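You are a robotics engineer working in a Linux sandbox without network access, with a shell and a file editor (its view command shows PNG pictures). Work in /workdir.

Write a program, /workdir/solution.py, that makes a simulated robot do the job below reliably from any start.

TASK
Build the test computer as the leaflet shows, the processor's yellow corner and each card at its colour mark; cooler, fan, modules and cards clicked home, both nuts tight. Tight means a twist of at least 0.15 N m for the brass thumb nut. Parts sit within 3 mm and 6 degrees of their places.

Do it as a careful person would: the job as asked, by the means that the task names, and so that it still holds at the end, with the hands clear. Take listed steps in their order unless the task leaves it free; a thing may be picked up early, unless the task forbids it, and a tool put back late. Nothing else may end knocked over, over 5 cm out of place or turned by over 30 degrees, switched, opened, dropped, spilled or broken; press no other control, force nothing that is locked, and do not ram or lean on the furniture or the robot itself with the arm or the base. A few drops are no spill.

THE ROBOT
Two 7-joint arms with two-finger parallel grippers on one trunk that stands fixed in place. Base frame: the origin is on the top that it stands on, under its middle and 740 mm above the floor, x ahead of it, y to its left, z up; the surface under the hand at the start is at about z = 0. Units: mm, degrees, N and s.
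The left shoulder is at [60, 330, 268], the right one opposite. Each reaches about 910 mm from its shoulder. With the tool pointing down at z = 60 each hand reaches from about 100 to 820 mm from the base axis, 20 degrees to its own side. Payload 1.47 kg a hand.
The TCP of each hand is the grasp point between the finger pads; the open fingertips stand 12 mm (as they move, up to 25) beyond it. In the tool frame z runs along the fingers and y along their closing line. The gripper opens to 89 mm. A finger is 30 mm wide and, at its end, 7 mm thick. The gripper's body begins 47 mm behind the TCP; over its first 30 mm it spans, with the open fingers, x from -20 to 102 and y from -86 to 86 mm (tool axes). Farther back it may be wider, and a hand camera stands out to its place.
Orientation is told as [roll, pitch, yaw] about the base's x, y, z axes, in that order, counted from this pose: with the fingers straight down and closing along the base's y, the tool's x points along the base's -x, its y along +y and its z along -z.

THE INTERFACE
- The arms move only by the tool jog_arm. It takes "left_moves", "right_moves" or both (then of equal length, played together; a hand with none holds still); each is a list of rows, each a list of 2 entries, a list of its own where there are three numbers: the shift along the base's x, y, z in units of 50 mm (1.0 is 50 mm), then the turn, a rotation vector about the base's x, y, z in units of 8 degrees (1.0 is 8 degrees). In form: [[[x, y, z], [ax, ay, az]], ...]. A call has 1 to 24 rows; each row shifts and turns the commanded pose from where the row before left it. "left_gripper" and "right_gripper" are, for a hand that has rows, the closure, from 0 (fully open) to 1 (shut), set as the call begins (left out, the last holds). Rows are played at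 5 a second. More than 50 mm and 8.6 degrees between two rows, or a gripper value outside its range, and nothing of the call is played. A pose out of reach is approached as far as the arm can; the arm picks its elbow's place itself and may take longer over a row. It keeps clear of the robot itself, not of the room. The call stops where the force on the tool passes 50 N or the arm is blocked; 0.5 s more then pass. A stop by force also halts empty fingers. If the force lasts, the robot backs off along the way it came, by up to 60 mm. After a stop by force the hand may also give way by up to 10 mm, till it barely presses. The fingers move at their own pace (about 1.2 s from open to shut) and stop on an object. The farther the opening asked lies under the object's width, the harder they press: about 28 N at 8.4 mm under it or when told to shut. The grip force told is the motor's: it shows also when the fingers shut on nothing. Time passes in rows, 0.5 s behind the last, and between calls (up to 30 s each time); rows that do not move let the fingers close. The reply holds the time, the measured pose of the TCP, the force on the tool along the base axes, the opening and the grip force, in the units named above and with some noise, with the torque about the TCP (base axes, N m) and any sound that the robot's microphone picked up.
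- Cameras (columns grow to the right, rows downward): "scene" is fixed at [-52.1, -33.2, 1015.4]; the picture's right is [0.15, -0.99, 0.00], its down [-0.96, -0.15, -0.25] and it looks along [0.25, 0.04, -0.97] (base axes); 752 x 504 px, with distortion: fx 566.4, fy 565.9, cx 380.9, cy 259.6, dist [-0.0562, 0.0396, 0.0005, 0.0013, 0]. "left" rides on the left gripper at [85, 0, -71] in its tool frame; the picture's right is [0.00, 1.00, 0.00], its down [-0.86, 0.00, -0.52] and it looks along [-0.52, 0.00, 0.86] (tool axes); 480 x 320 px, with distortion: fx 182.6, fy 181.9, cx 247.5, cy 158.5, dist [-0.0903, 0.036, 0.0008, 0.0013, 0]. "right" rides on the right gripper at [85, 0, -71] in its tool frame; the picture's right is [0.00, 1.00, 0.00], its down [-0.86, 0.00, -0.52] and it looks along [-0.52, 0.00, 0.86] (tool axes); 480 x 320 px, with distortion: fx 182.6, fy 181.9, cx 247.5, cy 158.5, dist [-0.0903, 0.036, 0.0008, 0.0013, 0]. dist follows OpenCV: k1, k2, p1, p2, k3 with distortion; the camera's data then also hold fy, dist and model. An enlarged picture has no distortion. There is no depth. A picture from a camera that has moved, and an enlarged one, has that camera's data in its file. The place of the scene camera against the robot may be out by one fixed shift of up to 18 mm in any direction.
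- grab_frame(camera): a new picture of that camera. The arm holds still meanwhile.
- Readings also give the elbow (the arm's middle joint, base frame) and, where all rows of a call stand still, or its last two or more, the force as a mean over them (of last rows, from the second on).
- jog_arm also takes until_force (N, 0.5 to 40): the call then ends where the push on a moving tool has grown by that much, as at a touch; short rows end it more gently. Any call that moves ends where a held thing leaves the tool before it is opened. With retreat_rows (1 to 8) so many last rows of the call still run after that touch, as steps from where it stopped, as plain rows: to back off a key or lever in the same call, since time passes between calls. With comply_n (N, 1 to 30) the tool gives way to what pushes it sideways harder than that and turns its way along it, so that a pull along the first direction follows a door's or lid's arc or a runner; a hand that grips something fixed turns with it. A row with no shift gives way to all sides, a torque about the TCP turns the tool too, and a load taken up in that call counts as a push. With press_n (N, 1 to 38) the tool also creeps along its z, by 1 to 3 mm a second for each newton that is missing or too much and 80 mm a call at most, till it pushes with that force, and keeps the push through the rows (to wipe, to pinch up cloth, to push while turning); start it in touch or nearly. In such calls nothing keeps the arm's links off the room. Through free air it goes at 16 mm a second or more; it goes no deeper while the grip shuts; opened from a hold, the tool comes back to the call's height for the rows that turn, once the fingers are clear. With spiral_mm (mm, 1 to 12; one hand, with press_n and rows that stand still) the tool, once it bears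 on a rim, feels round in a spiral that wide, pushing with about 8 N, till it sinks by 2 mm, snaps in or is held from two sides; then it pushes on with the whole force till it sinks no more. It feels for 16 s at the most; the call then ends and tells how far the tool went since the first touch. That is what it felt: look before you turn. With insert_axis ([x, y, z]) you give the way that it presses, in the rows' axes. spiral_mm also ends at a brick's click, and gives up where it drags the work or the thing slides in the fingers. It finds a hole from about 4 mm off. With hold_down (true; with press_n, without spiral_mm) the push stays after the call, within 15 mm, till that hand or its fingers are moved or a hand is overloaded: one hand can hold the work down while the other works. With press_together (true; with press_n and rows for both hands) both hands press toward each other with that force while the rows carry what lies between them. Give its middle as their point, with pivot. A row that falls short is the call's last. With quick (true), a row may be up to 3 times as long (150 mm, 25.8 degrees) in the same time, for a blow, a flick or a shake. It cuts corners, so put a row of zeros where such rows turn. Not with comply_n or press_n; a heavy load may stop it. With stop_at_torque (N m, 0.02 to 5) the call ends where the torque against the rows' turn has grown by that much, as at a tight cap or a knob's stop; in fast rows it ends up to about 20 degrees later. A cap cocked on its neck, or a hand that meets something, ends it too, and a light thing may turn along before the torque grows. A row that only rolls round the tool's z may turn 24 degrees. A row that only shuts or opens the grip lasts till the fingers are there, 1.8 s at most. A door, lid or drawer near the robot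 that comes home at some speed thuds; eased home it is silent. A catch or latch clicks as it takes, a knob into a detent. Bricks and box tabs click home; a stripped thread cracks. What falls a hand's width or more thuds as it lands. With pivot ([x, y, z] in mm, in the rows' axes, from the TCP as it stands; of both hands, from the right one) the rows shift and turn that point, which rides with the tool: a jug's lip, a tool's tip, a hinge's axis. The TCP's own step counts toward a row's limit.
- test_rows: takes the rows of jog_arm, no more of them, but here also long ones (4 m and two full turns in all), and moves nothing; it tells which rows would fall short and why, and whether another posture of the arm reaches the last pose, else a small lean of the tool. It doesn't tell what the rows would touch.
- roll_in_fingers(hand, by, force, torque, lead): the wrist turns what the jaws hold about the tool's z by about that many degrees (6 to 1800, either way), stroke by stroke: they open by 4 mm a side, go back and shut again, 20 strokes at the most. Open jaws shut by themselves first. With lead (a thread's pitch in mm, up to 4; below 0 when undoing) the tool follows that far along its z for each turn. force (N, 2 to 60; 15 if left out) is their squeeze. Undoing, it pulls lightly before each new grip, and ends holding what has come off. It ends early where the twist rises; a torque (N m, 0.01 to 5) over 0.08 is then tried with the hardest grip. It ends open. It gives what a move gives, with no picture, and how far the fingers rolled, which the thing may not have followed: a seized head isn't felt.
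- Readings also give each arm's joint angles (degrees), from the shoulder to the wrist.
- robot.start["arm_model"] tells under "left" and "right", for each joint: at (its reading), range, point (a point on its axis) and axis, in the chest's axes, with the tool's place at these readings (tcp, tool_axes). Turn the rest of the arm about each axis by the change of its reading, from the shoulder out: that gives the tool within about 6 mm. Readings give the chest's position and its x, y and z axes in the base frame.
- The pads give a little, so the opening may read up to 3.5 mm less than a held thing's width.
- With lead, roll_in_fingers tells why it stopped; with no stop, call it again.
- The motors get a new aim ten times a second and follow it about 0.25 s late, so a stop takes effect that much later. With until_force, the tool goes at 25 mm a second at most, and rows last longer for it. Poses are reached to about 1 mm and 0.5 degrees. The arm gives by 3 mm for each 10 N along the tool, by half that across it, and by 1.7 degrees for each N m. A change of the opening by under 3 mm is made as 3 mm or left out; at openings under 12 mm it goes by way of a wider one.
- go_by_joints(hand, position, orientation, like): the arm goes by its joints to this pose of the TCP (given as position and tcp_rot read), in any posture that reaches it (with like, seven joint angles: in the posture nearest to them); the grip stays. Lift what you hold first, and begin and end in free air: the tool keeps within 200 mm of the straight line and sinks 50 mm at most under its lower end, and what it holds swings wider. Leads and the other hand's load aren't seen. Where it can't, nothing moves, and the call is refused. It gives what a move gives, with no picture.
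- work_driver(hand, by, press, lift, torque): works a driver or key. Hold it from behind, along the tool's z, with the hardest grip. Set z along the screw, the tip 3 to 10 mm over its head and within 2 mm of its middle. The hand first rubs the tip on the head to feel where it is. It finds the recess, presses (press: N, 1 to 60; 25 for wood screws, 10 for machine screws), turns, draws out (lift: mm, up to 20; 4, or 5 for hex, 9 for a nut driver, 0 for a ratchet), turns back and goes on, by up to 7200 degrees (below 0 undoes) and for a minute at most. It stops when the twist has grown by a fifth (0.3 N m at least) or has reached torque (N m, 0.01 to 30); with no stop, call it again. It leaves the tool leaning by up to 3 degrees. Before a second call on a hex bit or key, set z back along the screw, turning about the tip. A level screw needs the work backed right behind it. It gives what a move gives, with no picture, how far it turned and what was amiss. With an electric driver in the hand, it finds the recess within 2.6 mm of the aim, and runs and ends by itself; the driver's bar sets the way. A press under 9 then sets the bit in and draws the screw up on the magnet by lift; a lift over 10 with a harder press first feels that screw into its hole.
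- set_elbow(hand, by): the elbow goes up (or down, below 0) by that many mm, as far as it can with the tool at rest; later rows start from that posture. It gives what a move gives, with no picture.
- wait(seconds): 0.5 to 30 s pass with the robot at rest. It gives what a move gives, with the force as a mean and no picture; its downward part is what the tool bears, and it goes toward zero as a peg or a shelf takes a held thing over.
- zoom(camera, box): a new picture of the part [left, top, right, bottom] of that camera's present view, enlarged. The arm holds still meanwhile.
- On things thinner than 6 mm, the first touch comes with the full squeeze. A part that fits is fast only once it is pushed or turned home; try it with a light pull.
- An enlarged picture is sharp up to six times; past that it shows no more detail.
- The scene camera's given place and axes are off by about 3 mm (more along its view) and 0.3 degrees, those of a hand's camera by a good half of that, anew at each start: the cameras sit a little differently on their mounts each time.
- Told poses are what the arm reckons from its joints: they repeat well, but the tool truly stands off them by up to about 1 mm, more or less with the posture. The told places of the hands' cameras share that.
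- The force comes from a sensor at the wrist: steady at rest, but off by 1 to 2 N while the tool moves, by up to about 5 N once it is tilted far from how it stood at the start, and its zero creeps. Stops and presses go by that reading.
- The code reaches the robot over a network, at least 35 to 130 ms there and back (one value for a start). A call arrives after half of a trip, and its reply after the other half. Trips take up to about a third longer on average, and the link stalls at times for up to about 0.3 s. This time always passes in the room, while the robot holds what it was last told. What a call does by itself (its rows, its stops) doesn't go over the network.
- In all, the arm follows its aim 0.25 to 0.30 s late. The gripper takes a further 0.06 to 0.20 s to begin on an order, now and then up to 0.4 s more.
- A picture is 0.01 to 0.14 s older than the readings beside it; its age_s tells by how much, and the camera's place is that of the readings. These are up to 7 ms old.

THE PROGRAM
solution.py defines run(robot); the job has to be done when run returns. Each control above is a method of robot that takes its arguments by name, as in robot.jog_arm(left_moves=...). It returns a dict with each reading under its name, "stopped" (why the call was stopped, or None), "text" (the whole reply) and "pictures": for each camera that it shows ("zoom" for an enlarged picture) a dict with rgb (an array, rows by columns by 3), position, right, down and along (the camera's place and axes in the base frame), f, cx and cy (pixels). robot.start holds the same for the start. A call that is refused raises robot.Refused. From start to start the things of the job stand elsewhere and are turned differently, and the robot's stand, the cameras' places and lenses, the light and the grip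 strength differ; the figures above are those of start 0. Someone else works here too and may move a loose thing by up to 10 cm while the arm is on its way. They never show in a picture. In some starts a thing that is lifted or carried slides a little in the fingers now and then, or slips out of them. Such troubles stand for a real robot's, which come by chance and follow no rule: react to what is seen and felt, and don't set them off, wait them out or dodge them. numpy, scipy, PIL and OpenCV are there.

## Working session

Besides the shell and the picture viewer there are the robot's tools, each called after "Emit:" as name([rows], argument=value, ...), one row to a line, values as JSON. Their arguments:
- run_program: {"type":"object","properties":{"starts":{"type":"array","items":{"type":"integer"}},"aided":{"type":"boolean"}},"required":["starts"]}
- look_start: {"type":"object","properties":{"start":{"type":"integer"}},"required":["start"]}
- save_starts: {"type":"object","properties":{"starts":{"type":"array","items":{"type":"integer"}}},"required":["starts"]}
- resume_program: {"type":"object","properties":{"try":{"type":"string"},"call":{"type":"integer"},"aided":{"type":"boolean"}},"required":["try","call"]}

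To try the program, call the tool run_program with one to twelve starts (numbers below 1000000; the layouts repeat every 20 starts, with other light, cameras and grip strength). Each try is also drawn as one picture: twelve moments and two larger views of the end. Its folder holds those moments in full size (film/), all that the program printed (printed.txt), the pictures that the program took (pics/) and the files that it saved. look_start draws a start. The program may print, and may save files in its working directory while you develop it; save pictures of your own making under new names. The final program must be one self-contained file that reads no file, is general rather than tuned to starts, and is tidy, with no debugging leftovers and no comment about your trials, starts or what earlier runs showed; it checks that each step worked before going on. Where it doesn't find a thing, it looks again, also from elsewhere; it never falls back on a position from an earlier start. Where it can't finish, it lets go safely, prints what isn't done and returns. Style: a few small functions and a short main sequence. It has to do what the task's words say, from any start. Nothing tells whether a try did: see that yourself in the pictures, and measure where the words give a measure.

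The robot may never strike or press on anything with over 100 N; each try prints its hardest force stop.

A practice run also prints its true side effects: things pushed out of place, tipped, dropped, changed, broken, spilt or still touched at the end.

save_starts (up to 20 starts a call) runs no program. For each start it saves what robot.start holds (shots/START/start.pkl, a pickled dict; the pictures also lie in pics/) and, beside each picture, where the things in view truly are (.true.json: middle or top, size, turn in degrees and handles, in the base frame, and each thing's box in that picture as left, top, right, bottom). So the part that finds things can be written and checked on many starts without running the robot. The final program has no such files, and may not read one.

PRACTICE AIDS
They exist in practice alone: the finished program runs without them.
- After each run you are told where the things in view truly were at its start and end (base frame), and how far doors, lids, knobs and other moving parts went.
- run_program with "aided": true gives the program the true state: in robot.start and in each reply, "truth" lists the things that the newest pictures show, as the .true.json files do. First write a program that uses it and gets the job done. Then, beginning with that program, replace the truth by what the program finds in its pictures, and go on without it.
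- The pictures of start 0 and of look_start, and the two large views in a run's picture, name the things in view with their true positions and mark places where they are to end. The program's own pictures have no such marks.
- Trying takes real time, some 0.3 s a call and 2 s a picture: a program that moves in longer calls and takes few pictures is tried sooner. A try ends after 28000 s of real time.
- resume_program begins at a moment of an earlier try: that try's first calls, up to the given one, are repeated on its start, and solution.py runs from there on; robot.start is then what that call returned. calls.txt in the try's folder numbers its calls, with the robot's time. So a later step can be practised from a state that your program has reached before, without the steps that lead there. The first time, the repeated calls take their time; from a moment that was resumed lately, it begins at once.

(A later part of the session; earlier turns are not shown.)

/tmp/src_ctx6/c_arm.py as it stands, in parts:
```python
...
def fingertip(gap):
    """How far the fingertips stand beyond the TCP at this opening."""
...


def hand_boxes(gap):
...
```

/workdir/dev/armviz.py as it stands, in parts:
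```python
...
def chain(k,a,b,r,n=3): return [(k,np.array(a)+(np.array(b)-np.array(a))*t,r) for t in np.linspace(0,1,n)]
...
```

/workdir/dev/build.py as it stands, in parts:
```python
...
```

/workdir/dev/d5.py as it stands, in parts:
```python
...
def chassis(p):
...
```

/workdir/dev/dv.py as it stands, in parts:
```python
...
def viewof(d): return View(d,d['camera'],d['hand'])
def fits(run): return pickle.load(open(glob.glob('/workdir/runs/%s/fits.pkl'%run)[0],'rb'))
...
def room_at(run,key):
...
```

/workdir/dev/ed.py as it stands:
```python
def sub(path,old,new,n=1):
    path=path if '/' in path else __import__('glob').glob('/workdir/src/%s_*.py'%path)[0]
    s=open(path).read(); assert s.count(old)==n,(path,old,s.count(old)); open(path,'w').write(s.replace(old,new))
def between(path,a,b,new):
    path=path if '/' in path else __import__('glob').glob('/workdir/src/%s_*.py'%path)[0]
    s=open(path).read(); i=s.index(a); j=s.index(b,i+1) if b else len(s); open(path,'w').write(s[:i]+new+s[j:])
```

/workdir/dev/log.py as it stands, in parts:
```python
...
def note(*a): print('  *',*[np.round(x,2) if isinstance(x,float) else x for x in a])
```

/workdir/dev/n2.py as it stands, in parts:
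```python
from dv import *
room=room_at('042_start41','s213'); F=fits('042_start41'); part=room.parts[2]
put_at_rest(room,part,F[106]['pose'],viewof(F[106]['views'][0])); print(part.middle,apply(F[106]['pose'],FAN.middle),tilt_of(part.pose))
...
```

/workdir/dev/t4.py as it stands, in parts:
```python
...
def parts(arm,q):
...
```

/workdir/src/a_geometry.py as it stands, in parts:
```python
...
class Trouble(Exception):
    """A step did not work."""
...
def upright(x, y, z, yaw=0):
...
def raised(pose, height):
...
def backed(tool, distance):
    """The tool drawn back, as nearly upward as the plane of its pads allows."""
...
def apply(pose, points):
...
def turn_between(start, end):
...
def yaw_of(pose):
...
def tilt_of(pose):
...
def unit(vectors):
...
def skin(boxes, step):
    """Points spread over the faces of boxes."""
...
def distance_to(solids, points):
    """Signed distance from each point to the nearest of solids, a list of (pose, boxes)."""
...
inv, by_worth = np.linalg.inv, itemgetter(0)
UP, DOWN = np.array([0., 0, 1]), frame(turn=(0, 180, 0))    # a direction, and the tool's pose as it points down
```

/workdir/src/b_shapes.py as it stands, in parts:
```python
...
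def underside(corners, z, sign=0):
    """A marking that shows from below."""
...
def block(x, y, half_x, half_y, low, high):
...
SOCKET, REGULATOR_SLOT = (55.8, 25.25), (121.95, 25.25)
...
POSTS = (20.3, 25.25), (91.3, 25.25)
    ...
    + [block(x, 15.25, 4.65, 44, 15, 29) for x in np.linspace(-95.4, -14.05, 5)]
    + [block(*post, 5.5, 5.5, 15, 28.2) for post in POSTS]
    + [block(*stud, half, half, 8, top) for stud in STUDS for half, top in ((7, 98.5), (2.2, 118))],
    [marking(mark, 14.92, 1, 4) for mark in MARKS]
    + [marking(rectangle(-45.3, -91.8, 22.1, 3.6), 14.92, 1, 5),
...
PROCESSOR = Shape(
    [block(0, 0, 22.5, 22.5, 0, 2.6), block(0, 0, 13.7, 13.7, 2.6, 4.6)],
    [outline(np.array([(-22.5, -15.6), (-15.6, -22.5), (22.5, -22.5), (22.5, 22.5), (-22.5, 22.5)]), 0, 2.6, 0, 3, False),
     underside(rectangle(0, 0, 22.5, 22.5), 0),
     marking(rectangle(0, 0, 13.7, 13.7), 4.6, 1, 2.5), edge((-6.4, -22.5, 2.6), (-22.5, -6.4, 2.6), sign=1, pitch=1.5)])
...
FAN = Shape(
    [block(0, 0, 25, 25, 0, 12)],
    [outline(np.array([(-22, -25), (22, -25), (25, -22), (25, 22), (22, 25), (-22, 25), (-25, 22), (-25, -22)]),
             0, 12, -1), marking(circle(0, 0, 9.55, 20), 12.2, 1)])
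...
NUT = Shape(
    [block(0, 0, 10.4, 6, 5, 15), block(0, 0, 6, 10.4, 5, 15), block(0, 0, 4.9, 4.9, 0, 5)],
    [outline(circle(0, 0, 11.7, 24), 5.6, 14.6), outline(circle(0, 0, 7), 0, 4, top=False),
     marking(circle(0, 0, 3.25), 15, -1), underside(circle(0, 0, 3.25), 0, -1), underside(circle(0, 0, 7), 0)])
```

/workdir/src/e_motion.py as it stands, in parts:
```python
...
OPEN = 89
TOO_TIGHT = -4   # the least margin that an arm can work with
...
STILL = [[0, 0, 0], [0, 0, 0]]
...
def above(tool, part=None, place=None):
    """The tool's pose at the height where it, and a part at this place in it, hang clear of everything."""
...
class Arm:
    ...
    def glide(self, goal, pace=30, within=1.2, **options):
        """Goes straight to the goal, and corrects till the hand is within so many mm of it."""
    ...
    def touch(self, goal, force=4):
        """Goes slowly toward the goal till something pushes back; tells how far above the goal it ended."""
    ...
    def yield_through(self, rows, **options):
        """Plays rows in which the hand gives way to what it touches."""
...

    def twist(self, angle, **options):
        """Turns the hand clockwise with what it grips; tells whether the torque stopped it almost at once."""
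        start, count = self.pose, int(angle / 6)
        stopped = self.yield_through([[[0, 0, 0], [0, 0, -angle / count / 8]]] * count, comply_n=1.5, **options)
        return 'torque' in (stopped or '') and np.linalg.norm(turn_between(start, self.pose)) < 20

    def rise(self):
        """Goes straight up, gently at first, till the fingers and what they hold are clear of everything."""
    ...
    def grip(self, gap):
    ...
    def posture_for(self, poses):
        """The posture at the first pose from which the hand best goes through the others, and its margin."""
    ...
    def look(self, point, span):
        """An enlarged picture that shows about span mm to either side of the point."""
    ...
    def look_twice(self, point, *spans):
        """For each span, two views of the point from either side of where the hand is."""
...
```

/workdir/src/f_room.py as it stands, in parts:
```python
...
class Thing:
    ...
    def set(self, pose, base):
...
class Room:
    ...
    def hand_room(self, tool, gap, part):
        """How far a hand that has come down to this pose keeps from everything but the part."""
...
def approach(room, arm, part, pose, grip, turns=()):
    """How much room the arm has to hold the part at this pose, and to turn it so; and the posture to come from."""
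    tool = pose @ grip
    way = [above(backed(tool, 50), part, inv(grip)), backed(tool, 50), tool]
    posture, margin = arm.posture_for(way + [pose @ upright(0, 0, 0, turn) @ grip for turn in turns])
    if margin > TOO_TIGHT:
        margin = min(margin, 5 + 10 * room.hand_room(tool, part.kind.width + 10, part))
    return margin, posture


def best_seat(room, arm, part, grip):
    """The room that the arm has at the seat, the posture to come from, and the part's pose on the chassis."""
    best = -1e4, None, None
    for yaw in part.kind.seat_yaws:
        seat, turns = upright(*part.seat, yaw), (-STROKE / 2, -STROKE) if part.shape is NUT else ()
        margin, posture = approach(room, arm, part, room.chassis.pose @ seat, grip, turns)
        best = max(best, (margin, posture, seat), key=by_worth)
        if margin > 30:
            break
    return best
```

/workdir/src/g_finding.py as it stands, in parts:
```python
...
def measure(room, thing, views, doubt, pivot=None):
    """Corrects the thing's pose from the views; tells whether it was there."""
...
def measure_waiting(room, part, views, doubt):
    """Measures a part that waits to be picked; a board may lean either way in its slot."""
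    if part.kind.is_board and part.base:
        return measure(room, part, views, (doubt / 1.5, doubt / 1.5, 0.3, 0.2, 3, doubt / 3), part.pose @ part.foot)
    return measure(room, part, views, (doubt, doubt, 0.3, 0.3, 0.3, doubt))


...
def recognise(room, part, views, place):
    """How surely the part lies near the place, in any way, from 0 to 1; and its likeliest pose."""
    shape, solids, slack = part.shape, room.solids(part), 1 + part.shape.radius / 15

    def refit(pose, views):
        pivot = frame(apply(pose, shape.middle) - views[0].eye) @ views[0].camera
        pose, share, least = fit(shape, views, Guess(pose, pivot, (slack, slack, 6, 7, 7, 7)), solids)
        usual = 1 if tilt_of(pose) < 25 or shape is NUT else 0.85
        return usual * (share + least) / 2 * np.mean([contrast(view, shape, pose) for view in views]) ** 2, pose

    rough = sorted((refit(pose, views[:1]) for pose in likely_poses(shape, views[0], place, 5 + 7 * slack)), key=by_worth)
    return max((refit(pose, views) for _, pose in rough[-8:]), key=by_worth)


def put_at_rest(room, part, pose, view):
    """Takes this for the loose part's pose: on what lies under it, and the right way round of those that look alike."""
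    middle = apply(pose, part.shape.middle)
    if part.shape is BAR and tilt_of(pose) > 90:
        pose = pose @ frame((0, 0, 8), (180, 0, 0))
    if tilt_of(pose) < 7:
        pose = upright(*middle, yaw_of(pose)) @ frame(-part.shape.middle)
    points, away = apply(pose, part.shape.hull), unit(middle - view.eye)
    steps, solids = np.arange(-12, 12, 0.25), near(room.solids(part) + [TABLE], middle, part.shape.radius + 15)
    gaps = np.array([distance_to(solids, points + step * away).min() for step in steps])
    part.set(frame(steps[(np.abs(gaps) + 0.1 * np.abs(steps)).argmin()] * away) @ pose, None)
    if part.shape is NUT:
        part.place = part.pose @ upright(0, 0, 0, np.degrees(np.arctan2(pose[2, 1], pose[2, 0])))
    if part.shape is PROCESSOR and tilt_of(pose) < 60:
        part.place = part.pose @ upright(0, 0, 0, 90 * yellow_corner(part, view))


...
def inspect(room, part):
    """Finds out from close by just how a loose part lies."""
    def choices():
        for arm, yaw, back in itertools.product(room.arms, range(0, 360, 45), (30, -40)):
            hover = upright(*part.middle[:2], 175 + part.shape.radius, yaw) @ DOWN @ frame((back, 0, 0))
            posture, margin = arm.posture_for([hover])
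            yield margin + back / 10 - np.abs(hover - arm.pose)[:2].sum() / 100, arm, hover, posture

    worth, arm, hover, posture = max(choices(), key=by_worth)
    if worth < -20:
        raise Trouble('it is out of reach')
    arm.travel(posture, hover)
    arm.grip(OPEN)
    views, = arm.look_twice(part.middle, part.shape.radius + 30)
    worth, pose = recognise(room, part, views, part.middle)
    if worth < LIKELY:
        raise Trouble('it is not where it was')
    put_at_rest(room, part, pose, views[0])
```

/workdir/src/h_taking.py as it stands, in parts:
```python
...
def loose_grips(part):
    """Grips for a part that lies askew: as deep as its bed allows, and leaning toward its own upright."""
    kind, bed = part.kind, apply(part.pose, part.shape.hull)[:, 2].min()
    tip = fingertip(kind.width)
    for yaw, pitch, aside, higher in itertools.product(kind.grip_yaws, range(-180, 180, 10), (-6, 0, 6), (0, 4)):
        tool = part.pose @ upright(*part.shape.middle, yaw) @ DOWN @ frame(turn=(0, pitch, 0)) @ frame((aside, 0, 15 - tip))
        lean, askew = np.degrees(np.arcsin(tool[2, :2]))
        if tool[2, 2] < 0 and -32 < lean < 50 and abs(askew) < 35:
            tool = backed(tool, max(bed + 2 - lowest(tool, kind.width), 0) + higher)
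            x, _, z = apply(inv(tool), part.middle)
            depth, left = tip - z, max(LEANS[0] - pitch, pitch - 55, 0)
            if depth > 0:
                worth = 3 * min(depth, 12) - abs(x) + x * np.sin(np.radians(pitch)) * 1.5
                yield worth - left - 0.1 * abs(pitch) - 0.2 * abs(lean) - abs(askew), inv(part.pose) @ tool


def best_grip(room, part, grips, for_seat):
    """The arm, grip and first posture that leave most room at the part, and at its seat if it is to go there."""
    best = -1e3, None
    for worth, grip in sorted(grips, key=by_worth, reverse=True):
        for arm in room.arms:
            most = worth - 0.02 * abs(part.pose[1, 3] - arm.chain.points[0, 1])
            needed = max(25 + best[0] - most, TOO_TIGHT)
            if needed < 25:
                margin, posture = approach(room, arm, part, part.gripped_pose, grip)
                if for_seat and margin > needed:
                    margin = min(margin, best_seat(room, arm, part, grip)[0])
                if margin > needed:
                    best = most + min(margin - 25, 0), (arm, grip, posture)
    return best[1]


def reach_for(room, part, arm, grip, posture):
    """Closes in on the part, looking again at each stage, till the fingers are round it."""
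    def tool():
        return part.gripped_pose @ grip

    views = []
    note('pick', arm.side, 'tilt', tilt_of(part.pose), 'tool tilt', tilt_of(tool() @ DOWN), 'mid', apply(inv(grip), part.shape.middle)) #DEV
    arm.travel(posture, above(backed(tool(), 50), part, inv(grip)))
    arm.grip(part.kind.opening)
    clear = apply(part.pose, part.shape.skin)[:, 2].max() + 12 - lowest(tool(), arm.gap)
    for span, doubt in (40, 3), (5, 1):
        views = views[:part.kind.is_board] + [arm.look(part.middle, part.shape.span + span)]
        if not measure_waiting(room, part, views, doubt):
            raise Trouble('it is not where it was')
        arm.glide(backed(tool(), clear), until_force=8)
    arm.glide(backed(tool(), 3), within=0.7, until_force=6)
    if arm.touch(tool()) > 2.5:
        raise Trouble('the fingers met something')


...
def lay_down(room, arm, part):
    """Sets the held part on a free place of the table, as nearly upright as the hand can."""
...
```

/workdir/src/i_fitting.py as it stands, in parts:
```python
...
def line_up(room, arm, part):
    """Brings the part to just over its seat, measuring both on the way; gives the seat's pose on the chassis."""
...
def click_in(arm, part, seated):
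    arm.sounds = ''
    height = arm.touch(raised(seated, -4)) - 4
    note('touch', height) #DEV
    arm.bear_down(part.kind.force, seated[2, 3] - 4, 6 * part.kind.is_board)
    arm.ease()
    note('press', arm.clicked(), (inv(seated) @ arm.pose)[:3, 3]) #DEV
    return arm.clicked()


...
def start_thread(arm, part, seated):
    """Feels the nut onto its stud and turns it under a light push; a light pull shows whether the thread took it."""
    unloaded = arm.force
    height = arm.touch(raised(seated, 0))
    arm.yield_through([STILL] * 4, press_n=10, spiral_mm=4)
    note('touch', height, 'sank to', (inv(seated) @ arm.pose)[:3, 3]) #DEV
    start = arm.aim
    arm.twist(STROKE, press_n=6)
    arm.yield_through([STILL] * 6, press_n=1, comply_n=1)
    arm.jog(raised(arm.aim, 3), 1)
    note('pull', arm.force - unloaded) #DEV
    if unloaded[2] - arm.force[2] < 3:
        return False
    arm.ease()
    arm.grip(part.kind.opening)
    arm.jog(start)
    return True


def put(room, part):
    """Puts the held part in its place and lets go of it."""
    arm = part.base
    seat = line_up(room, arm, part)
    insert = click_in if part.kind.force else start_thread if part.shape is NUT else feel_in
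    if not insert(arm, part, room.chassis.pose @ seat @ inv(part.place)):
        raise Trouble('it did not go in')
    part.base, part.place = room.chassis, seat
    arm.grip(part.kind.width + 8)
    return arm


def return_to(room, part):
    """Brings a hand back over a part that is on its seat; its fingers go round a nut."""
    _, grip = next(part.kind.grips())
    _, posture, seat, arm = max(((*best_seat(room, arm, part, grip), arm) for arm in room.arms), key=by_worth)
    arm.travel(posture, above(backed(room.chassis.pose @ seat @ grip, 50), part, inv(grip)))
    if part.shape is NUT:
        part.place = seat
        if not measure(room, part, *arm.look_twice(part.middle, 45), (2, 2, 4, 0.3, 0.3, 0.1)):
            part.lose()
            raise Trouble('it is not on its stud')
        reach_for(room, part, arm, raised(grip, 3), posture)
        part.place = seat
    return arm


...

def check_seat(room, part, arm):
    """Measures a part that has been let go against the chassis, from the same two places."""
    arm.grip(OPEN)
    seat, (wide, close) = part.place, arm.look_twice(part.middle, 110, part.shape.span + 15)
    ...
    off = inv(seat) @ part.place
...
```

```bash
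cd /workdir
python3 - <<'E'
import sys; sys.path.insert(0,'dev')
from ed import *
sub('b',"""    + [block(*post, 5.5, 5.5, 15, 28.2) for post in POSTS]
""","""    + [block(*post, 5.5, 5.5, 15, 28.2) for post in POSTS]
    + [block(*np.add(SOCKET, 24.7 * side), *26.5 - 24.7 * abs(side), 15, 27) for side in np.r_[np.eye(2), -np.eye(2)]]
""")
sub('e',"""    def twist(self""","""    def feel_round(self):
        \"\"\"Presses lightly and feels round in a spiral till what the hand holds sinks in.\"\"\"
        self.yield_through([STILL] * 4, press_n=10, spiral_mm=4, insert_axis=[0, 0, -1])

    def relax(self):
        \"\"\"Takes away the push that a pressing call has left.\"\"\"
        self.yield_through([STILL] * 6, press_n=1, comply_n=1, insert_axis=[0, 0, -1])

    def twist(self""")
# finding
sub('g',"""    return measure(room, part, views, (doubt, doubt, 0.3, 0.3, 0.3, doubt))
""","""    askew = 2 if len(views) > 1 and not part.base else 0.3
    return measure(room, part, views, (doubt, doubt, askew, askew / 2, askew / 2, doubt))
""")
sub('g',"""    return max((refit(pose, views) for _, pose in rough[-8:]), key=by_worth)
""","""    poses = [pose for _, pose in rough[-8:]] + [part.pose] * int(part.found)
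    return max((refit(pose, views) for pose in poses), key=by_worth)
""")
sub('g','def put_at_rest(room, part, pose, view):','def put_at_rest(room, part, pose, view, doubt=12):')
sub('g','np.arange(-12, 12, 0.25)','np.linspace(-doubt, doubt, 97)')
sub('g','    put_at_rest(room, part, pose, views[0])','    put_at_rest(room, part, pose, views[0], 4)')
# taking
sub('h',"views = views[:part.kind.is_board] + [arm.look(part.middle, part.shape.span + span)]","views.append(arm.look(part.middle, part.shape.span + span))")
# fitting
sub('i',"""    note('touch', height) #DEV
    arm.bear_down""","""    note('touch', height) #DEV
    if height > (6.5 if part.kind.is_board else 4):
        arm.feel_round()
        arm.relax()
        note('felt', (inv(seated) @ arm.pose)[:3, 3]) #DEV
    arm.bear_down""")
sub('i',"    arm.yield_through([STILL] * 4, press_n=10, spiral_mm=4)\n","    arm.feel_round()\n")
sub('i',"    arm.yield_through([STILL] * 6, press_n=1, comply_n=1)\n","    arm.relax()\n")
between('i','def put(room, part):','def return_to','''def put(room, part):
    """Puts the held part in its place and lets go of it."""
    arm, insert = part.base, click_in if part.kind.force else start_thread if part.shape is NUT else feel_in
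    for _ in range(2):
        seat = line_up(room, arm, part)
        if insert(arm, part, room.chassis.pose @ seat @ inv(part.place)):
            part.base, part.place = room.chassis, seat
            arm.grip(part.kind.width + 8)
            return arm
        arm.rise()
    if not part.kind.is_board:
        lay_down(room, arm, part)
    raise Trouble('it did not go in')


''')
between('i','def check_seat(room, part, arm):',None,'''def nudge(arm, part, shift):
    """Drags the processor off the socket's rim with the shut fingertips on its lid."""
    lid = upright(*apply(part.pose, (0, 0, 4.6)) + fingertip(0) * UP, yaw_of(arm.pose @ DOWN)) @ DOWN
    arm.glide(above(lid), gap=0)
    arm.glide(raised(lid, 8), until_force=8)
    arm.touch(raised(lid, -5), 2.5)
    row = (shift + 1.5 * unit(shift)) / 12 / 50
    arm.yield_through([STILL] * 2 + [[list(row), [0, 0, 0]]] * 12, press_n=3)
    arm.rise()


def check_seat(room, part, arm):
    """Measures a part that has been let go against the chassis, from the same two places."""
    seat = part.place
    for _ in range(4):
        arm.grip(OPEN)
        wide, close = arm.look_twice(part.middle, 110, part.shape.span + 15)
        seen = measure(room, room.chassis, wide, (1, 1, 0.3, 0.05, 0.05, 0.5))
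        seen = seen and measure(room, part, close, (2.5, 2.5, 1.5, 2, 2, 2))
        off = inv(seat) @ part.place
        note('check', off[:3, 3], turn_between(np.eye(4), off)) #DEV
        if seen and np.abs(off[:3, 3]).max() < 2 and tilt_of(off) < (1.6 if part.shape is PROCESSOR else 3):
            return
        if not seen or part.shape is not PROCESSOR:
            break
        nudge(arm, part, (room.chassis.pose @ seat - part.pose)[:3, 3] * (1, 1, 0))
    if part.shape is NUT:
        part.place = seat
    else:
        part.set(part.pose, None)
    raise Trouble('it does not sit right')
''')
E
grep -h "check" runs/03[6-9]*/printed.txt runs/04*/printed.txt
```

```text
  * check [-0.11  0.24 -0.62] [0.09 0.26 0.28]
  * check [-0.17  0.63 -0.43] [-0.33  0.33 -0.22]
  * check [-1.1  -0.57  0.08] [-0.23 -0.14  0.23]
  * check [ 0.71 -0.24 -1.53] [0.31 0.01 0.01]
  * check [0. 0. 0.] [0. 0. 0.]
  * check [ 2.28 -0.46  2.01] [ 0.26 -2.4   0.73]
  * check [-0.43  0.09  0.64] [-0.68 -0.19 -0.45]
  * check [ 0.23 -0.28  0.14] [-0.24  0.37 -0.24]
  * check [ 0.88 -0.64  0.06] [-0.    0.36  0.04]
  * check [-0.31 -0.08 -0.1 ] [-0.53  0.22  0.05]
  * check [-0.23  0.48  0.1 ] [ 0.29  0.23 -0.03]
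  * check [ 0.75  0.15 -1.2 ] [ 0.46 -0.24  0.08]
  * check [ 0.53 -0.39 -0.45] [-0.26 -0.   -0.23]
```

```bash
cd /workdir && python3 - <<'E'
import sys; sys.path.insert(0,'dev')
from ed import *
sub('h',"""    tip = fingertip(kind.width)
    for yaw, pitch, aside, higher in itertools.product(kind.grip_yaws, range(-180, 180, 10), (-6, 0, 6), (0, 4)):
""","""    tip, asides = fingertip(kind.width), np.linspace(-0.4, 0.4, 5) * part.shape.radius
    for yaw, pitch, aside, higher in itertools.product(kind.grip_yaws, range(-180, 180, 10), asides, (0, 4, 8)):
""")
between('h','def best_grip(','def reach_for(','''def best_grip(room, part, grips, for_seat):
    """The arm, grip and first posture that leave most room at the part, and at its seat if it is to go there."""
    best, pose = (-1e3, None), part.gripped_pose
    for worth, grip in sorted(grips, key=by_worth, reverse=True):
        if worth < best[0]:
            break
        shut = 5 + 10 * room.hand_room(pose @ grip, part.kind.width + 2, part)
        for arm in room.arms:
            most = worth - 0.02 * abs(pose[1, 3] - arm.chain.points[0, 1])
            needed = max(25 + best[0] - most, TOO_TIGHT)
            if needed < min(25, shut):
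                margin, posture = approach(room, arm, part, pose, grip)
                if for_seat and margin > needed:
                    margin = min(margin, best_seat(room, arm, part, grip)[0])
                if margin > needed:
                    best = most + min(margin, shut, 25) - 25, (arm, grip, posture)
    return best[1]


''')
between('f','''    way = [above(backed(tool, 50), part, inv(grip))''','def best_seat(','''    way = [above(backed(tool, 50), part, inv(grip)), backed(tool, 50), tool]
    space = 5 + 10 * room.hand_room(tool, part.kind.width + 10, part)
    if space < 2 * TOO_TIGHT:
        return space, None
    posture, margin = arm.posture_for(way + [pose @ upright(0, 0, 0, turn) @ grip for turn in turns])
    return min(margin, space), posture


''')
E
cat >> dev/n2.py <<'E'
t=time.time(); c=best_grip(room,part,loose_grips(part),False); print(c and (c[0].side,apply(inv(c[1]),FAN.middle),(part.pose@c[1])[:3,2]),time.time()-t)
t=time.time(); room.hand_room(part.pose@G[0][1],60,part); print(time.time()-t)
E
python3 dev/n2.py
```

```text
[336.31 341.3   28.06] [335.82 340.61  26.25] 22.174326762947125
seat 40
  room -4.8 worth 75 [332.43 344.    48.13] [ 0.21 -0.13 -0.97] [-1000, 13]
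  room -4.8 worth 55 [331.14 344.29  51.37] [ 0.21 -0.13 -0.97] [-1000, 12]
  room -4.8 worth 75 [332.43 344.    48.13] [ 0.21 -0.13 -0.97] [-1000, 13]
  room -4.8 worth 55 [331.14 344.29  51.37] [ 0.21 -0.13 -0.97] [-1000, 12]
  room -6.4 worth 50 [328.85 335.82  52.45] [ 0.27  0.25 -0.93] [27, 0]
  room -6.4 worth 50 [328.85 335.82  52.45] [ 0.27  0.25 -0.93] [35, -3]
loose 349
  room -0.9 worth -19 [351.59 347.74  44.41] [-0.45 -0.26 -0.85] [-1000, 29]
  room -1.1 worth -25 [345.92 346.44  44.43] [-0.6  -0.27 -0.75] [-1000, 3]
  room -1.1 worth -44 [350.52 347.33  43.5 ] [-0.72 -0.28 -0.63] [-1000, -42]
  room -1.5 worth -11 [345.53 346.36  44.46] [-0.45 -0.26 -0.85] [-1000, 30]
  room -1.5 worth -31 [345.53 346.36  44.46] [-0.45 -0.26 -0.85] [-1000, 35]
  room -1.6 worth -56 [345.88 346.99  47.53] [-0.72 -0.28 -0.63] [-1000, -36]
None 10.270327806472778
0.026465415954589844
```

```bash
cd /workdir && cat > dev/n3.py <<'E'
from dv import *
room=room_at('042_start41','s213'); F=fits('042_start41'); part=room.parts[2]
put_at_rest(room,part,F[106]['pose'],viewof(F[106]['views'][0]),4); H=room.holders[1].pose
print(apply(inv(H),part.middle),(inv(H)@part.pose)[:3,:3])
for t in room.parts[6:9]: print(t.place[:3,3],apply(t.place,(6.7,66.3,6)))
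G=sorted(loose_grips(part),key=lambda g:-g[0])
seen=set()
for w,g in G:
    tool=part.pose@g; key=tuple(np.round(tool[:3,1:3].ravel(),1))
    if key in seen: continue
    seen.add(key)
    B=hand_boxes(60); res=[]
    for i,b in enumerate(B):
        P=np.concatenate([apply(backed(tool,d),skin([b],4)) for d in (0,15,30)])
        for t in room.things:
            if t is not part and t.found:
                for j,bb in enumerate(t.shape.boxes):
                    d=distance_to([(t.pose,bb[None])],P).min()
                    if d<0.5: res.append('%d/%s%d:%.1f'%(i,t.name[:6],j,d))
    print('%.0f'%w,apply(inv(g),FAN.middle).round(),(inv(H)@tool)[:3,1:3].T.ravel().round(1),*res[:6])
    if len(seen)>14: break
E
python3 dev/n3.py
```

```text
[-1.12 78.25 27.95] [[-0.43 -0.9  -0.01]
 [ 0.84 -0.39 -0.38]
 [ 0.34 -0.17  0.93]]
[-70.01  -8.19  84.15] [-63.15  58.14  89.66]
[-24.9   -8.15  84.18] [-17.84  58.16  89.68]
[18.93 -8.31 84.17] [24.82 58.11 89.74]
21 [-0. -0. 12.] [-0.9 -0.4 -0.2  0.2  0.1 -1. ] 0/card h1:-1.5 5/card0:-0.7 5/card2:-0.3 5/card3:-0.5 7/card3:0.0 7/card0:-0.6
21 [ 0.  0. 12.] [ 0.9  0.4  0.2  0.2  0.1 -1. ] 0/card0:-0.7 0/card2:-0.3 0/card3:-0.5 2/card3:0.0 2/card0:-0.6 2/card3:-0.0
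12 [-1.  0. 14.] [ 0.9  0.4  0.2  0.1  0.2 -1. ] 0/card0:-0.8 0/card2:-2.3 0/card3:-0.4 2/card3:-0.5 2/card4:-0.5 2/card0:-0.6
12 [ 1. -0. 14.] [-0.9 -0.4 -0.2  0.1  0.2 -1. ] 0/card h1:-0.6 2/card4:-0.0 5/card0:-0.8 5/card2:-2.3 5/card3:-0.4 7/card3:-0.5
9 [ 1.  0. 14.] [ 0.9  0.4  0.2  0.2 -0.1 -1. ] 0/card0:-0.7 0/card2:-1.5 0/card3:-0.5 1/card4:0.4 2/card3:-0.4 2/card4:-0.4
9 [-1. -0. 14.] [-0.9 -0.4 -0.2  0.2 -0.1 -1. ] 0/card h1:-1.5 5/card0:-0.7 5/card2:-1.5 5/card3:-0.5 6/card4:0.4 7/card3:-0.4
5 [-16.   0.  11.] [ 0.9  0.4  0.2  0.   0.4 -0.9] 0/card h1:-1.0 2/card3:-0.2 2/card4:-0.2 2/card3:-0.2 3/card0:-0.8 3/card2:-3.3
5 [16. -0. 11.] [-0.9 -0.4 -0.2  0.   0.4 -0.9] 0/card h1:-1.1 5/card h1:-1.0 7/card3:-0.2 7/card4:-0.2 7/card3:-0.2 8/card0:-0.8
-1 [16. -0. 10.] [-0.9 -0.4 -0.2 -0.1  0.5 -0.9] 0/card h1:-1.2 2/card4:0.0 5/card0:0.4 5/card3:-0.5 6/card4:0.1 7/card3:-0.2
-1 [-16.   0.  10.] [ 0.9  0.4  0.2 -0.1  0.5 -0.9] 0/card0:0.4 0/card3:-0.5 1/card4:0.1 2/card3:-0.2 2/card4:-0.4 2/card0:-0.3
-2 [-0.  0. 17.] [ 0.4 -0.8 -0.3 -0.1  0.3 -0.9] 5/card0:-0.8 5/card2:-4.0 5/card3:-0.5 6/card0:-0.8 6/card2:-4.0 7/card0:-0.8
-2 [ 0. -0. 17.] [-0.4  0.8  0.3 -0.1  0.3 -0.9] 0/card0:-0.8 0/card2:-4.0 0/card3:-0.5 1/card0:-0.8 1/card2:-4.0 2/card0:-0.8
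-3 [-3. -0. 16.] [-0.9 -0.4 -0.2  0.3 -0.3 -0.9] 0/card h1:-1.2 5/card0:-0.7 5/card2:-2.5 5/card3:-0.2 7/card3:-0.5 7/card4:-0.1
-6 [-11.   0.  13.] [ 0.9  0.4  0.2 -0.1  0.6 -0.8] 0/card0:-0.7 0/card2:-3.4 0/card3:-0.4 2/card3:0.4 2/card4:0.4 2/card0:-0.8
-8 [-11.   0.  11.] [ 0.9  0.4  0.2 -0.2  0.7 -0.6] 0/card0:-0.8 0/card2:-3.9 0/card3:-0.4 1/card0:-0.6 2/card0:-0.8 2/card2:-3.8
```

```bash
cd /workdir && python3 dev/build.py dev/log.py dev/x7.py && python3 -c "import solution"
```

```text
1757 lines
```

Emit:
run_program(starts=[40,41,44,45,46,47,48,49], aided=true)

```text
start 40: the program ran to its end; ended at 1306 s after 698 calls; force stops 0; side effects: none; picture: runs/043_start40/film.png
truly, at the start (base frame, mm): test computer chassis middle [233.0, 53.0, 59.0], turned 180.0 degrees; processor middle [225.0, -195.0, 22.0], turned -90.0 degrees; clamp bar middle [264.0, 233.0, 23.0], turned -8.0 degrees; processor cooler middle [152.0, -102.0, 23.0], turned 177.0 degrees; cooler fan middle [266.0, -109.0, 6.0], turned 81.0 degrees; regulator module middle [293.0, -320.0, 33.0], turned -90.0 degrees; memory module middle [170.0, -220.0, 28.0], turned -90.0 degrees; memory module middle [138.0, -220.0, 28.0], turned -90.0 degrees; video card middle [283.0, 368.0, 52.0], turned -98.0 degrees; sound card middle [277.0, 324.0, 52.0], turned -98.0 degrees; modem card middle [271.0, 279.0, 52.0], turned -98.0 degrees; brass thumb nut middle [262.0, -365.0, 10.0], turned 131.0 degrees; brass thumb nut middle [203.0, -327.0, 18.0], turned 90.0 degrees; computer leaflet middle [520.0, 29.0, 133.0], turned -90.0 degrees; chip holder middle [235.0, -255.0, 14.0], turned -90.0 degrees; card holder middle [276.0, 302.0, 14.0], turned -98.0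 degrees
truly, at the end (base frame, mm): test computer chassis middle [232.0, 55.0, 59.0], turned 179.0 degrees; clamp bar middle [279.0, -36.0, 102.0], turned 179.0 degrees; processor cooler middle [176.0, 30.0, 42.0], turned 180.0 degrees; cooler fan middle [176.0, 30.0, 65.0], turned -1.0 degrees; regulator module middle [114.0, 32.0, 39.0], turned 179.0 degrees; memory module middle [163.0, 118.0, 32.0], turned 179.0 degrees; memory module middle [164.0, 142.0, 33.0], turned 179.0 degrees; video card middle [320.0, 27.0, 59.0], turned 179.0 degrees; sound card middle [280.0, 27.0, 59.0], turned 179.0 degrees; modem card middle [238.0, 28.0, 59.0], turned 179.0 degrees; brass thumb nut middle [262.0, -365.0, 10.0], turned 131.0 degrees; brass thumb nut middle [216.0, -574.0, 12.0], turned -95.0 degrees
                                                                                                                                                                                                                                                                                                                                                                                                                                                                                                                                                                                                                                                                                                                                                                                                                                                                                                                                                                                                                                                                                                                                                                                                                                                                                                                                                                                                                                                                                                                                                                                                                                           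                                                                                                                                                                                                                                                                                                                                                                                                                                                                                                                                                                                                                                                                                                                                                                                                                                                                                                                                                       .

start 41: the program ran to its end; ended at 639 s after 412 calls; force stops 0; side effects: none; picture: runs/043_start41/film.png
truly, at the start (base frame, mm): test computer chassis middle [226.0, 115.0, 59.0], turned 2.0 degrees; processor middle [275.0, -145.0, 22.0], turned -90.0 degrees; clamp bar middle [241.0, 287.0, 23.0], turned -11.0 degrees; processor cooler middle [347.0, -160.0, 35.0], turned -90.0 degrees; cooler fan middle [266.0, -64.0, 6.0], turned -158.0 degrees; regulator module middle [343.0, -270.0, 33.0], turned -90.0 degrees; memory module middle [220.0, -170.0, 28.0], turned -90.0 degrees; memory module middle [188.0, -170.0, 28.0], turned -90.0 degrees; video card middle [267.0, 422.0, 52.0], turned -101.0 degrees; sound card middle [259.0, 377.0, 52.0], turned -101.0 degrees; modem card middle [250.0, 333.0, 52.0], turned -101.0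 degrees; brass thumb nut middle [302.0, -312.0, 10.0], turned 16.0 degrees; brass thumb nut middle [253.0, -277.0, 18.0], turned 90.0 degrees; chip holder middle [285.0, -205.0, 14.0], turned -90.0 degrees; computer leaflet middle [566.0, 62.0, 133.0], turned -87.0 degrees; card holder middle [257.0, 355.0, 14.0], turned -101.0 degrees
truly, at the end (base frame, mm): test computer chassis middle [226.0, 115.0, 59.0], turned 3.0 degrees; processor middle [280.0, 143.0, 26.0], turned 2.0 degrees; clamp bar middle [241.0, 287.0, 23.0], turned -11.0 degrees; processor cooler middle [281.0, 143.0, 42.0], turned 3.0 degrees; cooler fan middle [281.0, 143.0, 65.0], turned 3.0 degrees; regulator module middle [342.0, 146.0, 39.0], turned 3.0 degrees; memory module middle [299.0, 56.0, 32.0], turned 2.0 degrees; memory module middle [185.0, -168.0, 29.0], turned -90.0 degrees; video card middle [267.0, 422.0, 52.0], turned -101.0 degrees; sound card middle [259.0, 377.0, 52.0], turned -101.0 degrees; modem card middle [250.0, 333.0, 52.0], turned -101.0 degrees; brass thumb nut middle [302.0, -312.0, 10.0], turned 16.0 degrees; brass thumb nut middle [254.0, -275.0, 18.0], turned 90.0 degrees
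                                                                                                                                                                                                                                                                                                                                                                                                                                                                                                                                                                                                                                                                                                                                                                                                                                                                                                                                                                                                                                                                                                                                                                                                                                                                                                                                                                                                                                                                                                                                                                                                                                                                                                                                                                                                                                                                                                                                                                                                                                                                                                                                                                                                                                                                                                                                                                                                                                                                                                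                                                                                                  .

start 44: the program ran to its end; ended at 1541 s after 759 calls; force stops 0; side effects: none; picture: runs/043_start44/film.png
truly, at the start (base frame, mm): test computer chassis middle [232.0, 54.0, 59.0], turned -171.0 degrees; processor middle [319.0, -198.0, 22.0], turned -90.0 degrees; clamp bar middle [367.0, 224.0, 23.0], turned 2.0 degrees; processor cooler middle [400.0, -144.0, 28.0], turned -78.0 degrees; cooler fan middle [320.0, -270.0, 20.0], turned -90.0 degrees; regulator module middle [388.0, -323.0, 33.0], turned -90.0 degrees; memory module middle [264.0, -223.0, 28.0], turned -90.0 degrees; memory module middle [232.0, -223.0, 28.0], turned -90.0 degrees; video card middle [363.0, 361.0, 52.0], turned -88.0 degrees; sound card middle [365.0, 316.0, 52.0], turned -88.0 degrees; modem card middle [366.0, 271.0, 52.0], turned -88.0 degrees; brass thumb nut middle [298.0, -330.0, 18.0], turned 90.0 degrees; computer leaflet middle [627.0, 48.0, 133.0], turned -88.0 degrees; chip holder middle [330.0, -258.0, 14.0], turned -90.0 degrees; card holder middle [368.0, 294.0, 14.0], turned -88.0 degrees
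truly, at the end (base frame, mm): test computer chassis middle [231.0, 54.0, 59.0], turned -171.0 degrees; processor middle [180.0, 20.0, 26.0], turned -170.0 degrees; clamp bar middle [292.0, -28.0, 102.0], turned -171.0 degrees; processor cooler middle [180.0, 20.0, 42.0], turned -171.0 degrees; cooler fan middle [180.0, 20.0, 65.0], turned -171.0 degrees; regulator module middle [119.0, 9.0, 40.0], turned -171.0 degrees; memory module middle [153.0, 104.0, 32.0], turned -171.0 degrees; memory module middle [148.0, 128.0, 32.0], turned -171.0 degrees; video card middle [323.0, 41.0, 59.0], turned -171.0 degrees; sound card middle [283.0, 35.0, 59.0], turned -171.0 degrees; modem card middle [243.0, 29.0, 59.0], turned -171.0 degrees; brass thumb nut middle [222.0, -39.0, 113.0], turned 74.0 degrees; brass thumb nut middle [364.0, -16.0, 113.0], turned 38.0 degrees
                                                                                                                                                                                                                                                                                                                                                                                                                                                                                                                                                                                                                                                                                                                                                                                                                                                                                                                                                                                                                                                                                                                                                                                                                                                                                                                                                                                                                                                                                                                                                                               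                                                                                                                                                                                                                                                                                                                                                                                                                                                                                                                                                                                                                                                                                                                                                                                                                                                                                                                                                                                                                   .

start 45: the program ran to its end; ended at 1464 s after 811 calls; force stops 1, the hardest at 50 N; side effects: none; picture: runs/043_start45/film.png
truly, at the start (base frame, mm): test computer chassis middle [292.0, 73.0, 59.0], turned -88.0 degrees; processor middle [275.0, -145.0, 22.0], turned -90.0 degrees; clamp bar middle [313.0, 280.0, 23.0], turned -1.0 degrees; processor cooler middle [347.0, -160.0, 35.0], turned -90.0 degrees; cooler fan middle [275.0, -217.0, 20.0], turned -90.0 degrees; regulator module middle [343.0, -270.0, 33.0], turned -90.0 degrees; memory module middle [220.0, -170.0, 28.0], turned -90.0 degrees; memory module middle [188.0, -170.0, 28.0], turned -90.0 degrees; video card middle [315.0, 416.0, 52.0], turned -91.0 degrees; sound card middle [314.0, 371.0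, 52.0], turned -91.0 degrees; modem card middle [314.0, 326.0, 52.0], turned -91.0 degrees; brass thumb nut middle [253.0, -277.0, 18.0], turned 90.0 degrees; chip holder middle [285.0, -205.0, 14.0], turned -90.0 degrees; computer leaflet middle [572.0, 146.0, 133.0], turned -90.0 degrees; card holder middle [317.0, 350.0, 14.0], turned -91.0 degrees
truly, at the end (base frame, mm): test computer chassis middle [291.0, 74.0, 59.0], turned -89.0 degrees; processor middle [317.0, 18.0, 26.0], turned -89.0 degrees; clamp bar middle [380.0, 123.0, 102.0], turned -89.0 degrees; processor cooler middle [317.0, 18.0, 42.0], turned -89.0 degrees; cooler fan middle [317.0, 18.0, 65.0], turned -88.0 degrees; regulator module middle [319.0, -44.0, 39.0], turned -89.0 degrees; memory module middle [231.0, 3.0, 32.0], turned -89.0 degrees; memory module middle [207.0, 1.0, 33.0], turned 91.0 degrees; video card middle [315.0, 163.0, 59.0], turned -89.0 degrees; sound card middle [316.0, 123.0, 59.0], turned -89.0 degrees; modem card middle [317.0, 82.0, 59.0], turned -89.0 degrees; brass thumb nut middle [166.0, -312.0, 11.0], turned 140.0 degrees; brass thumb nut middle [378.0, 196.0, 113.0], turned 79.0 degrees
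                                                                                                                                                                                                                                                                                                                                                                                                                                                                                                                                                                                                                                                                                                                                                                                                                                                                                                                                                                                                                                                                                                                                                                                                                                                                                                                                                                                                                                                                                                                                                                                                                                                                                                                                                                                                                                                                                                                                                                                                                                                                                                                                                                                                                                                                                                                                                                                                                                                                                                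                                                                                                  .

start 46: the program ran to its end; ended at 1524 s after 792 calls; force stops 1, the hardest at 65 N; side effects: none; picture: runs/043_start46/film.png
truly, at the start (base frame, mm): test computer chassis middle [206.0, 74.0, 59.0], turned -89.0 degrees; processor middle [279.0, -158.0, 22.0], turned -92.0 degrees; clamp bar middle [313.0, 276.0, 23.0], turned -3.0 degrees; processor cooler middle [350.0, -176.0, 35.0], turned -92.0 degrees; cooler fan middle [276.0, -230.0, 20.0], turned -92.0 degrees; regulator module middle [342.0, -286.0, 33.0], turned -92.0 degrees; memory module middle [222.0, -181.0, 28.0], turned -92.0 degrees; memory module middle [190.0, -180.0, 28.0], turned -92.0 degrees; video card middle [322.0, 413.0, 52.0], turned -93.0 degrees; sound card middle [319.0, 368.0, 52.0], turned -93.0 degrees; modem card middle [317.0, 323.0, 52.0], turned -93.0 degrees; brass thumb nut middle [252.0, -289.0, 18.0], turned 88.0 degrees; chip holder middle [286.0, -218.0, 14.0], turned -92.0 degrees; computer leaflet middle [572.0, 55.0, 133.0], turned -93.0 degrees; card holder middle [321.0, 346.0, 14.0], turned -93.0 degrees
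truly, at the end (base frame, mm): test computer chassis middle [204.0, 76.0, 59.0], turned -89.0 degrees; processor middle [230.0, 20.0, 26.0], turned -89.0 degrees; clamp bar middle [294.0, 125.0, 102.0], turned -89.0 degrees; processor cooler middle [230.0, 20.0, 42.0], turned -89.0 degrees; cooler fan middle [230.0, 20.0, 65.0], turned -89.0 degrees; regulator module middle [231.0, -42.0, 40.0], turned -89.0 degrees; memory module middle [143.0, 5.0, 34.0], turned -89.0 degrees; memory module middle [119.0, 5.0, 32.0], turned -89.0 degrees; video card middle [230.0, 165.0, 59.0], turned -89.0 degrees; sound card middle [230.0, 124.0, 59.0], turned -89.0 degrees; modem card middle [231.0, 84.0, 59.0], turned -89.0 degrees; brass thumb nut middle [295.0, 53.0, 113.0], turned -127.0 degrees; brass thumb nut middle [293.0, 197.0, 113.0], turned -78.0 degrees
                                                                                                                                                                                                                                                                                                                                                                                                                                                                                                                                                                                                                                                                                                                                                                                                                                                                                                                                                                                                                                                                                                                                                                                                                                                                                                                                                                                                                                                                                                                                                                                        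                                                                                                                                                                                                                                                                                                                                                                                                                                                                                                                                                                                                                                                                                                                                                                                                                                                                                                                                                                                                          .

start 47: the program ran to its end; ended at 58 s after 63 calls; force stops 0; side effects: none; picture: runs/043_start47/film.png
truly, at the start (base frame, mm): test computer chassis middle [199.0, 128.0, 59.0], turned -179.0 degrees; processor middle [282.0, -102.0, 22.0], turned -87.0 degrees; clamp bar middle [244.0, 320.0, 23.0], turned -4.0 degrees; processor cooler middle [354.0, -113.0, 35.0], turned -87.0 degrees; cooler fan middle [285.0, -174.0, 20.0], turned -87.0 degrees; regulator module middle [356.0, -223.0, 33.0], turned -87.0 degrees; memory module middle [227.0, -129.0, 28.0], turned -87.0 degrees; memory module middle [196.0, -131.0, 28.0], turned -87.0 degrees; video card middle [254.0, 457.0, 52.0], turned -94.0 degrees; sound card middle [251.0, 412.0, 52.0], turned -94.0 degrees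; modem card middle [248.0, 367.0, 52.0], turned -94.0 degrees; brass thumb nut middle [210.0, -237.0, 18.0], turned 93.0 degrees; brass thumb nut middle [274.0, -247.0, 18.0], turned 36.0 degrees; computer leaflet middle [566.0, 136.0, 133.0], turned -87.0 degrees; chip holder middle [295.0, -161.0, 14.0], turned -87.0 degrees; card holder middle [252.0, 390.0, 14.0], turned -94.0 degrees
truly, at the end (base frame, mm): test computer chassis middle [199.0, 128.0, 59.0], turned -179.0 degrees; processor middle [282.0, -102.0, 22.0], turned -87.0 degrees; clamp bar middle [244.0, 320.0, 23.0], turned -4.0 degrees; processor cooler middle [354.0, -113.0, 35.0], turned -87.0 degrees; cooler fan middle [285.0, -174.0, 20.0], turned -87.0 degrees; regulator module middle [356.0, -223.0, 33.0], turned -87.0 degrees; memory module middle [227.0, -129.0, 28.0], turned -87.0 degrees; memory module middle [196.0, -131.0, 28.0], turned -87.0 degrees; video card middle [254.0, 457.0, 52.0], turned -94.0 degrees; sound card middle [251.0, 412.0, 52.0], turned -94.0 degrees; modem card middle [248.0, 367.0, 52.0], turned -94.0 degrees; brass thumb nut middle [210.0, -237.0, 18.0], turned 93.0 degrees; brass thumb nut middle [274.0, -247.0, 18.0], turned 36.0 degrees
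                                                                                                                                                                                                                                                                                                                                                                                                                                                                                                                                                                                                                                                                                                                                                                                                                                                                                                                                                                                                                                                                                                                                                                                                                                                                                                                                                                                                                                                                                                                                                                                                                                                                                                                                                                                                                                                                                                                                                                                                                                                                                                                                                                                                                                                                                                                                                                                                                                                                                                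                                                                                                  .

start 48: the program ran to its end; ended at 431 s after 331 calls; force stops 0; side effects: none; picture: runs/043_start48/film.png
truly, at the start (base frame, mm): test computer chassis middle [194.0, 29.0, 59.0], turned -87.0 degrees; processor middle [232.0, -196.0, 22.0], turned -90.0 degrees; clamp bar middle [222.0, 221.0, 23.0], turned -2.0 degrees; processor cooler middle [304.0, -211.0, 35.0], turned -90.0 degrees; cooler fan middle [233.0, -268.0, 20.0], turned -90.0 degrees; regulator module middle [301.0, -321.0, 33.0], turned -90.0 degrees; memory module middle [177.0, -221.0, 28.0], turned -90.0 degrees; memory module middle [145.0, -222.0, 28.0], turned -90.0 degrees; video card middle [228.0, 358.0, 52.0], turned -92.0 degrees; sound card middle [226.0, 313.0, 52.0], turned -92.0 degrees; modem card middle [224.0, 268.0, 52.0], turned -92.0 degrees; brass thumb nut middle [320.0, -359.0, 11.0], turned 11.0 degrees; brass thumb nut middle [233.0, -336.0, 18.0], turned 127.0 degrees; computer leaflet middle [518.0, 34.0, 133.0], turned -89.0 degrees; chip holder middle [243.0, -256.0, 14.0], turned -90.0 degrees; card holder middle [228.0, 291.0, 14.0], turned -92.0 degrees
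truly, at the end (base frame, mm): test computer chassis middle [194.0, 29.0, 59.0], turned -87.0 degrees; clamp bar middle [222.0, 221.0, 23.0], turned -2.0 degrees; processor cooler middle [221.0, -26.0, 42.0], turned -87.0 degrees; cooler fan middle [221.0, -26.0, 65.0], turned -87.0 degrees; regulator module middle [224.0, -88.0, 39.0], turned -87.0 degrees; memory module middle [135.0, -44.0, 33.0], turned -87.0 degrees; memory module middle [145.0, -221.0, 27.0], turned -89.0 degrees; video card middle [228.0, 358.0, 52.0], turned -92.0 degrees; sound card middle [226.0, 313.0, 52.0], turned -92.0 degrees; modem card middle [224.0, 268.0, 52.0], turned -92.0 degrees; brass thumb nut middle [320.0, -358.0, 10.0], turned 12.0 degrees; brass thumb nut middle [233.0, -335.0, 18.0], turned 127.0 degrees
                                                                                                                                                                                                                                                                                                                                                                                                                                                                                                                                                                                                                                                                                                                                                                                                                                                                                                                                                                                                                                                                                                                                                                                                                                                                                                                                                                                                                                                                                                                                                                                                                                               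                                                                                                                                                                                                                                                                                                                                                                                                                                                                                                                                                                                                                                                                                                                                                                                                                                                                                                                                                   .

start 49: the program ran to its end; ended at 3108 s after 1253 calls; force stops 0; side effects: none; picture: runs/043_start49/film.png
truly, at the start (base frame, mm): test computer chassis middle [241.0, -71.0, 59.0], turned 91.0 degrees; processor middle [332.0, -297.0, 22.0], turned -98.0 degrees; clamp bar middle [374.0, 134.0, 23.0], turned 7.0 degrees; processor cooler middle [401.0, -322.0, 35.0], turned -98.0 degrees; cooler fan middle [322.0, -369.0, 20.0], turned -98.0 degrees; regulator module middle [382.0, -431.0, 33.0], turned -98.0 degrees; memory module middle [274.0, -314.0, 28.0], turned -98.0 degrees; memory module middle [242.0, -310.0, 28.0], turned -98.0 degrees; video card middle [359.0, 270.0, 52.0], turned -83.0 degrees; sound card middle [364.0, 225.0, 52.0], turned -83.0 degrees; modem card middle [369.0, 180.0, 52.0], turned -83.0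 degrees; brass thumb nut middle [421.0, -395.0, 18.0], turned 3.0 degrees; brass thumb nut middle [292.0, -425.0, 18.0], turned 82.0 degrees; computer leaflet middle [613.0, -119.0, 133.0], turned -85.0 degrees; chip holder middle [334.0, -358.0, 14.0], turned -98.0 degrees; card holder middle [369.0, 204.0, 14.0], turned -83.0 degrees
truly, at the end (base frame, mm): test computer chassis middle [241.0, -71.0, 59.0], turned 91.0 degrees; processor middle [215.0, -15.0, 26.0], turned 92.0 degrees; clamp bar middle [152.0, -121.0, 102.0], turned -89.0 degrees; processor cooler middle [215.0, -15.0, 42.0], turned 91.0 degrees; cooler fan middle [215.0, -15.0, 65.0], turned 91.0 degrees; regulator module middle [214.0, 47.0, 39.0], turned 91.0 degrees; memory module middle [302.0, 0.0, 32.0], turned -89.0 degrees; memory module middle [326.0, 0.0, 33.0], turned 91.0 degrees; video card middle [216.0, -160.0, 59.0], turned 91.0 degrees; sound card middle [216.0, -119.0, 59.0], turned 91.0 degrees; modem card middle [214.0, -79.0, 60.0], turned 91.0 degrees; brass thumb nut middle [440.0, -180.0, 8.0], turned -51.0 degrees; brass thumb nut middle [292.0, -424.0, 18.0], turned 82.0 degrees
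                                                                                                                                                                                                                                                                                                                                                                                                                                                                                                                                                                                                                                                                                                                                                                                                                                                                                                                                                                                                                                                                                                                                                                                                                                                                                                                                                                                                                                                                                                                                                                                                                                                                                                                                                                                                                                                                                                                                                                                                                                                                                                                                                                                                                                                                                                                                                                                                                                                                                                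                                                                                                  .
```

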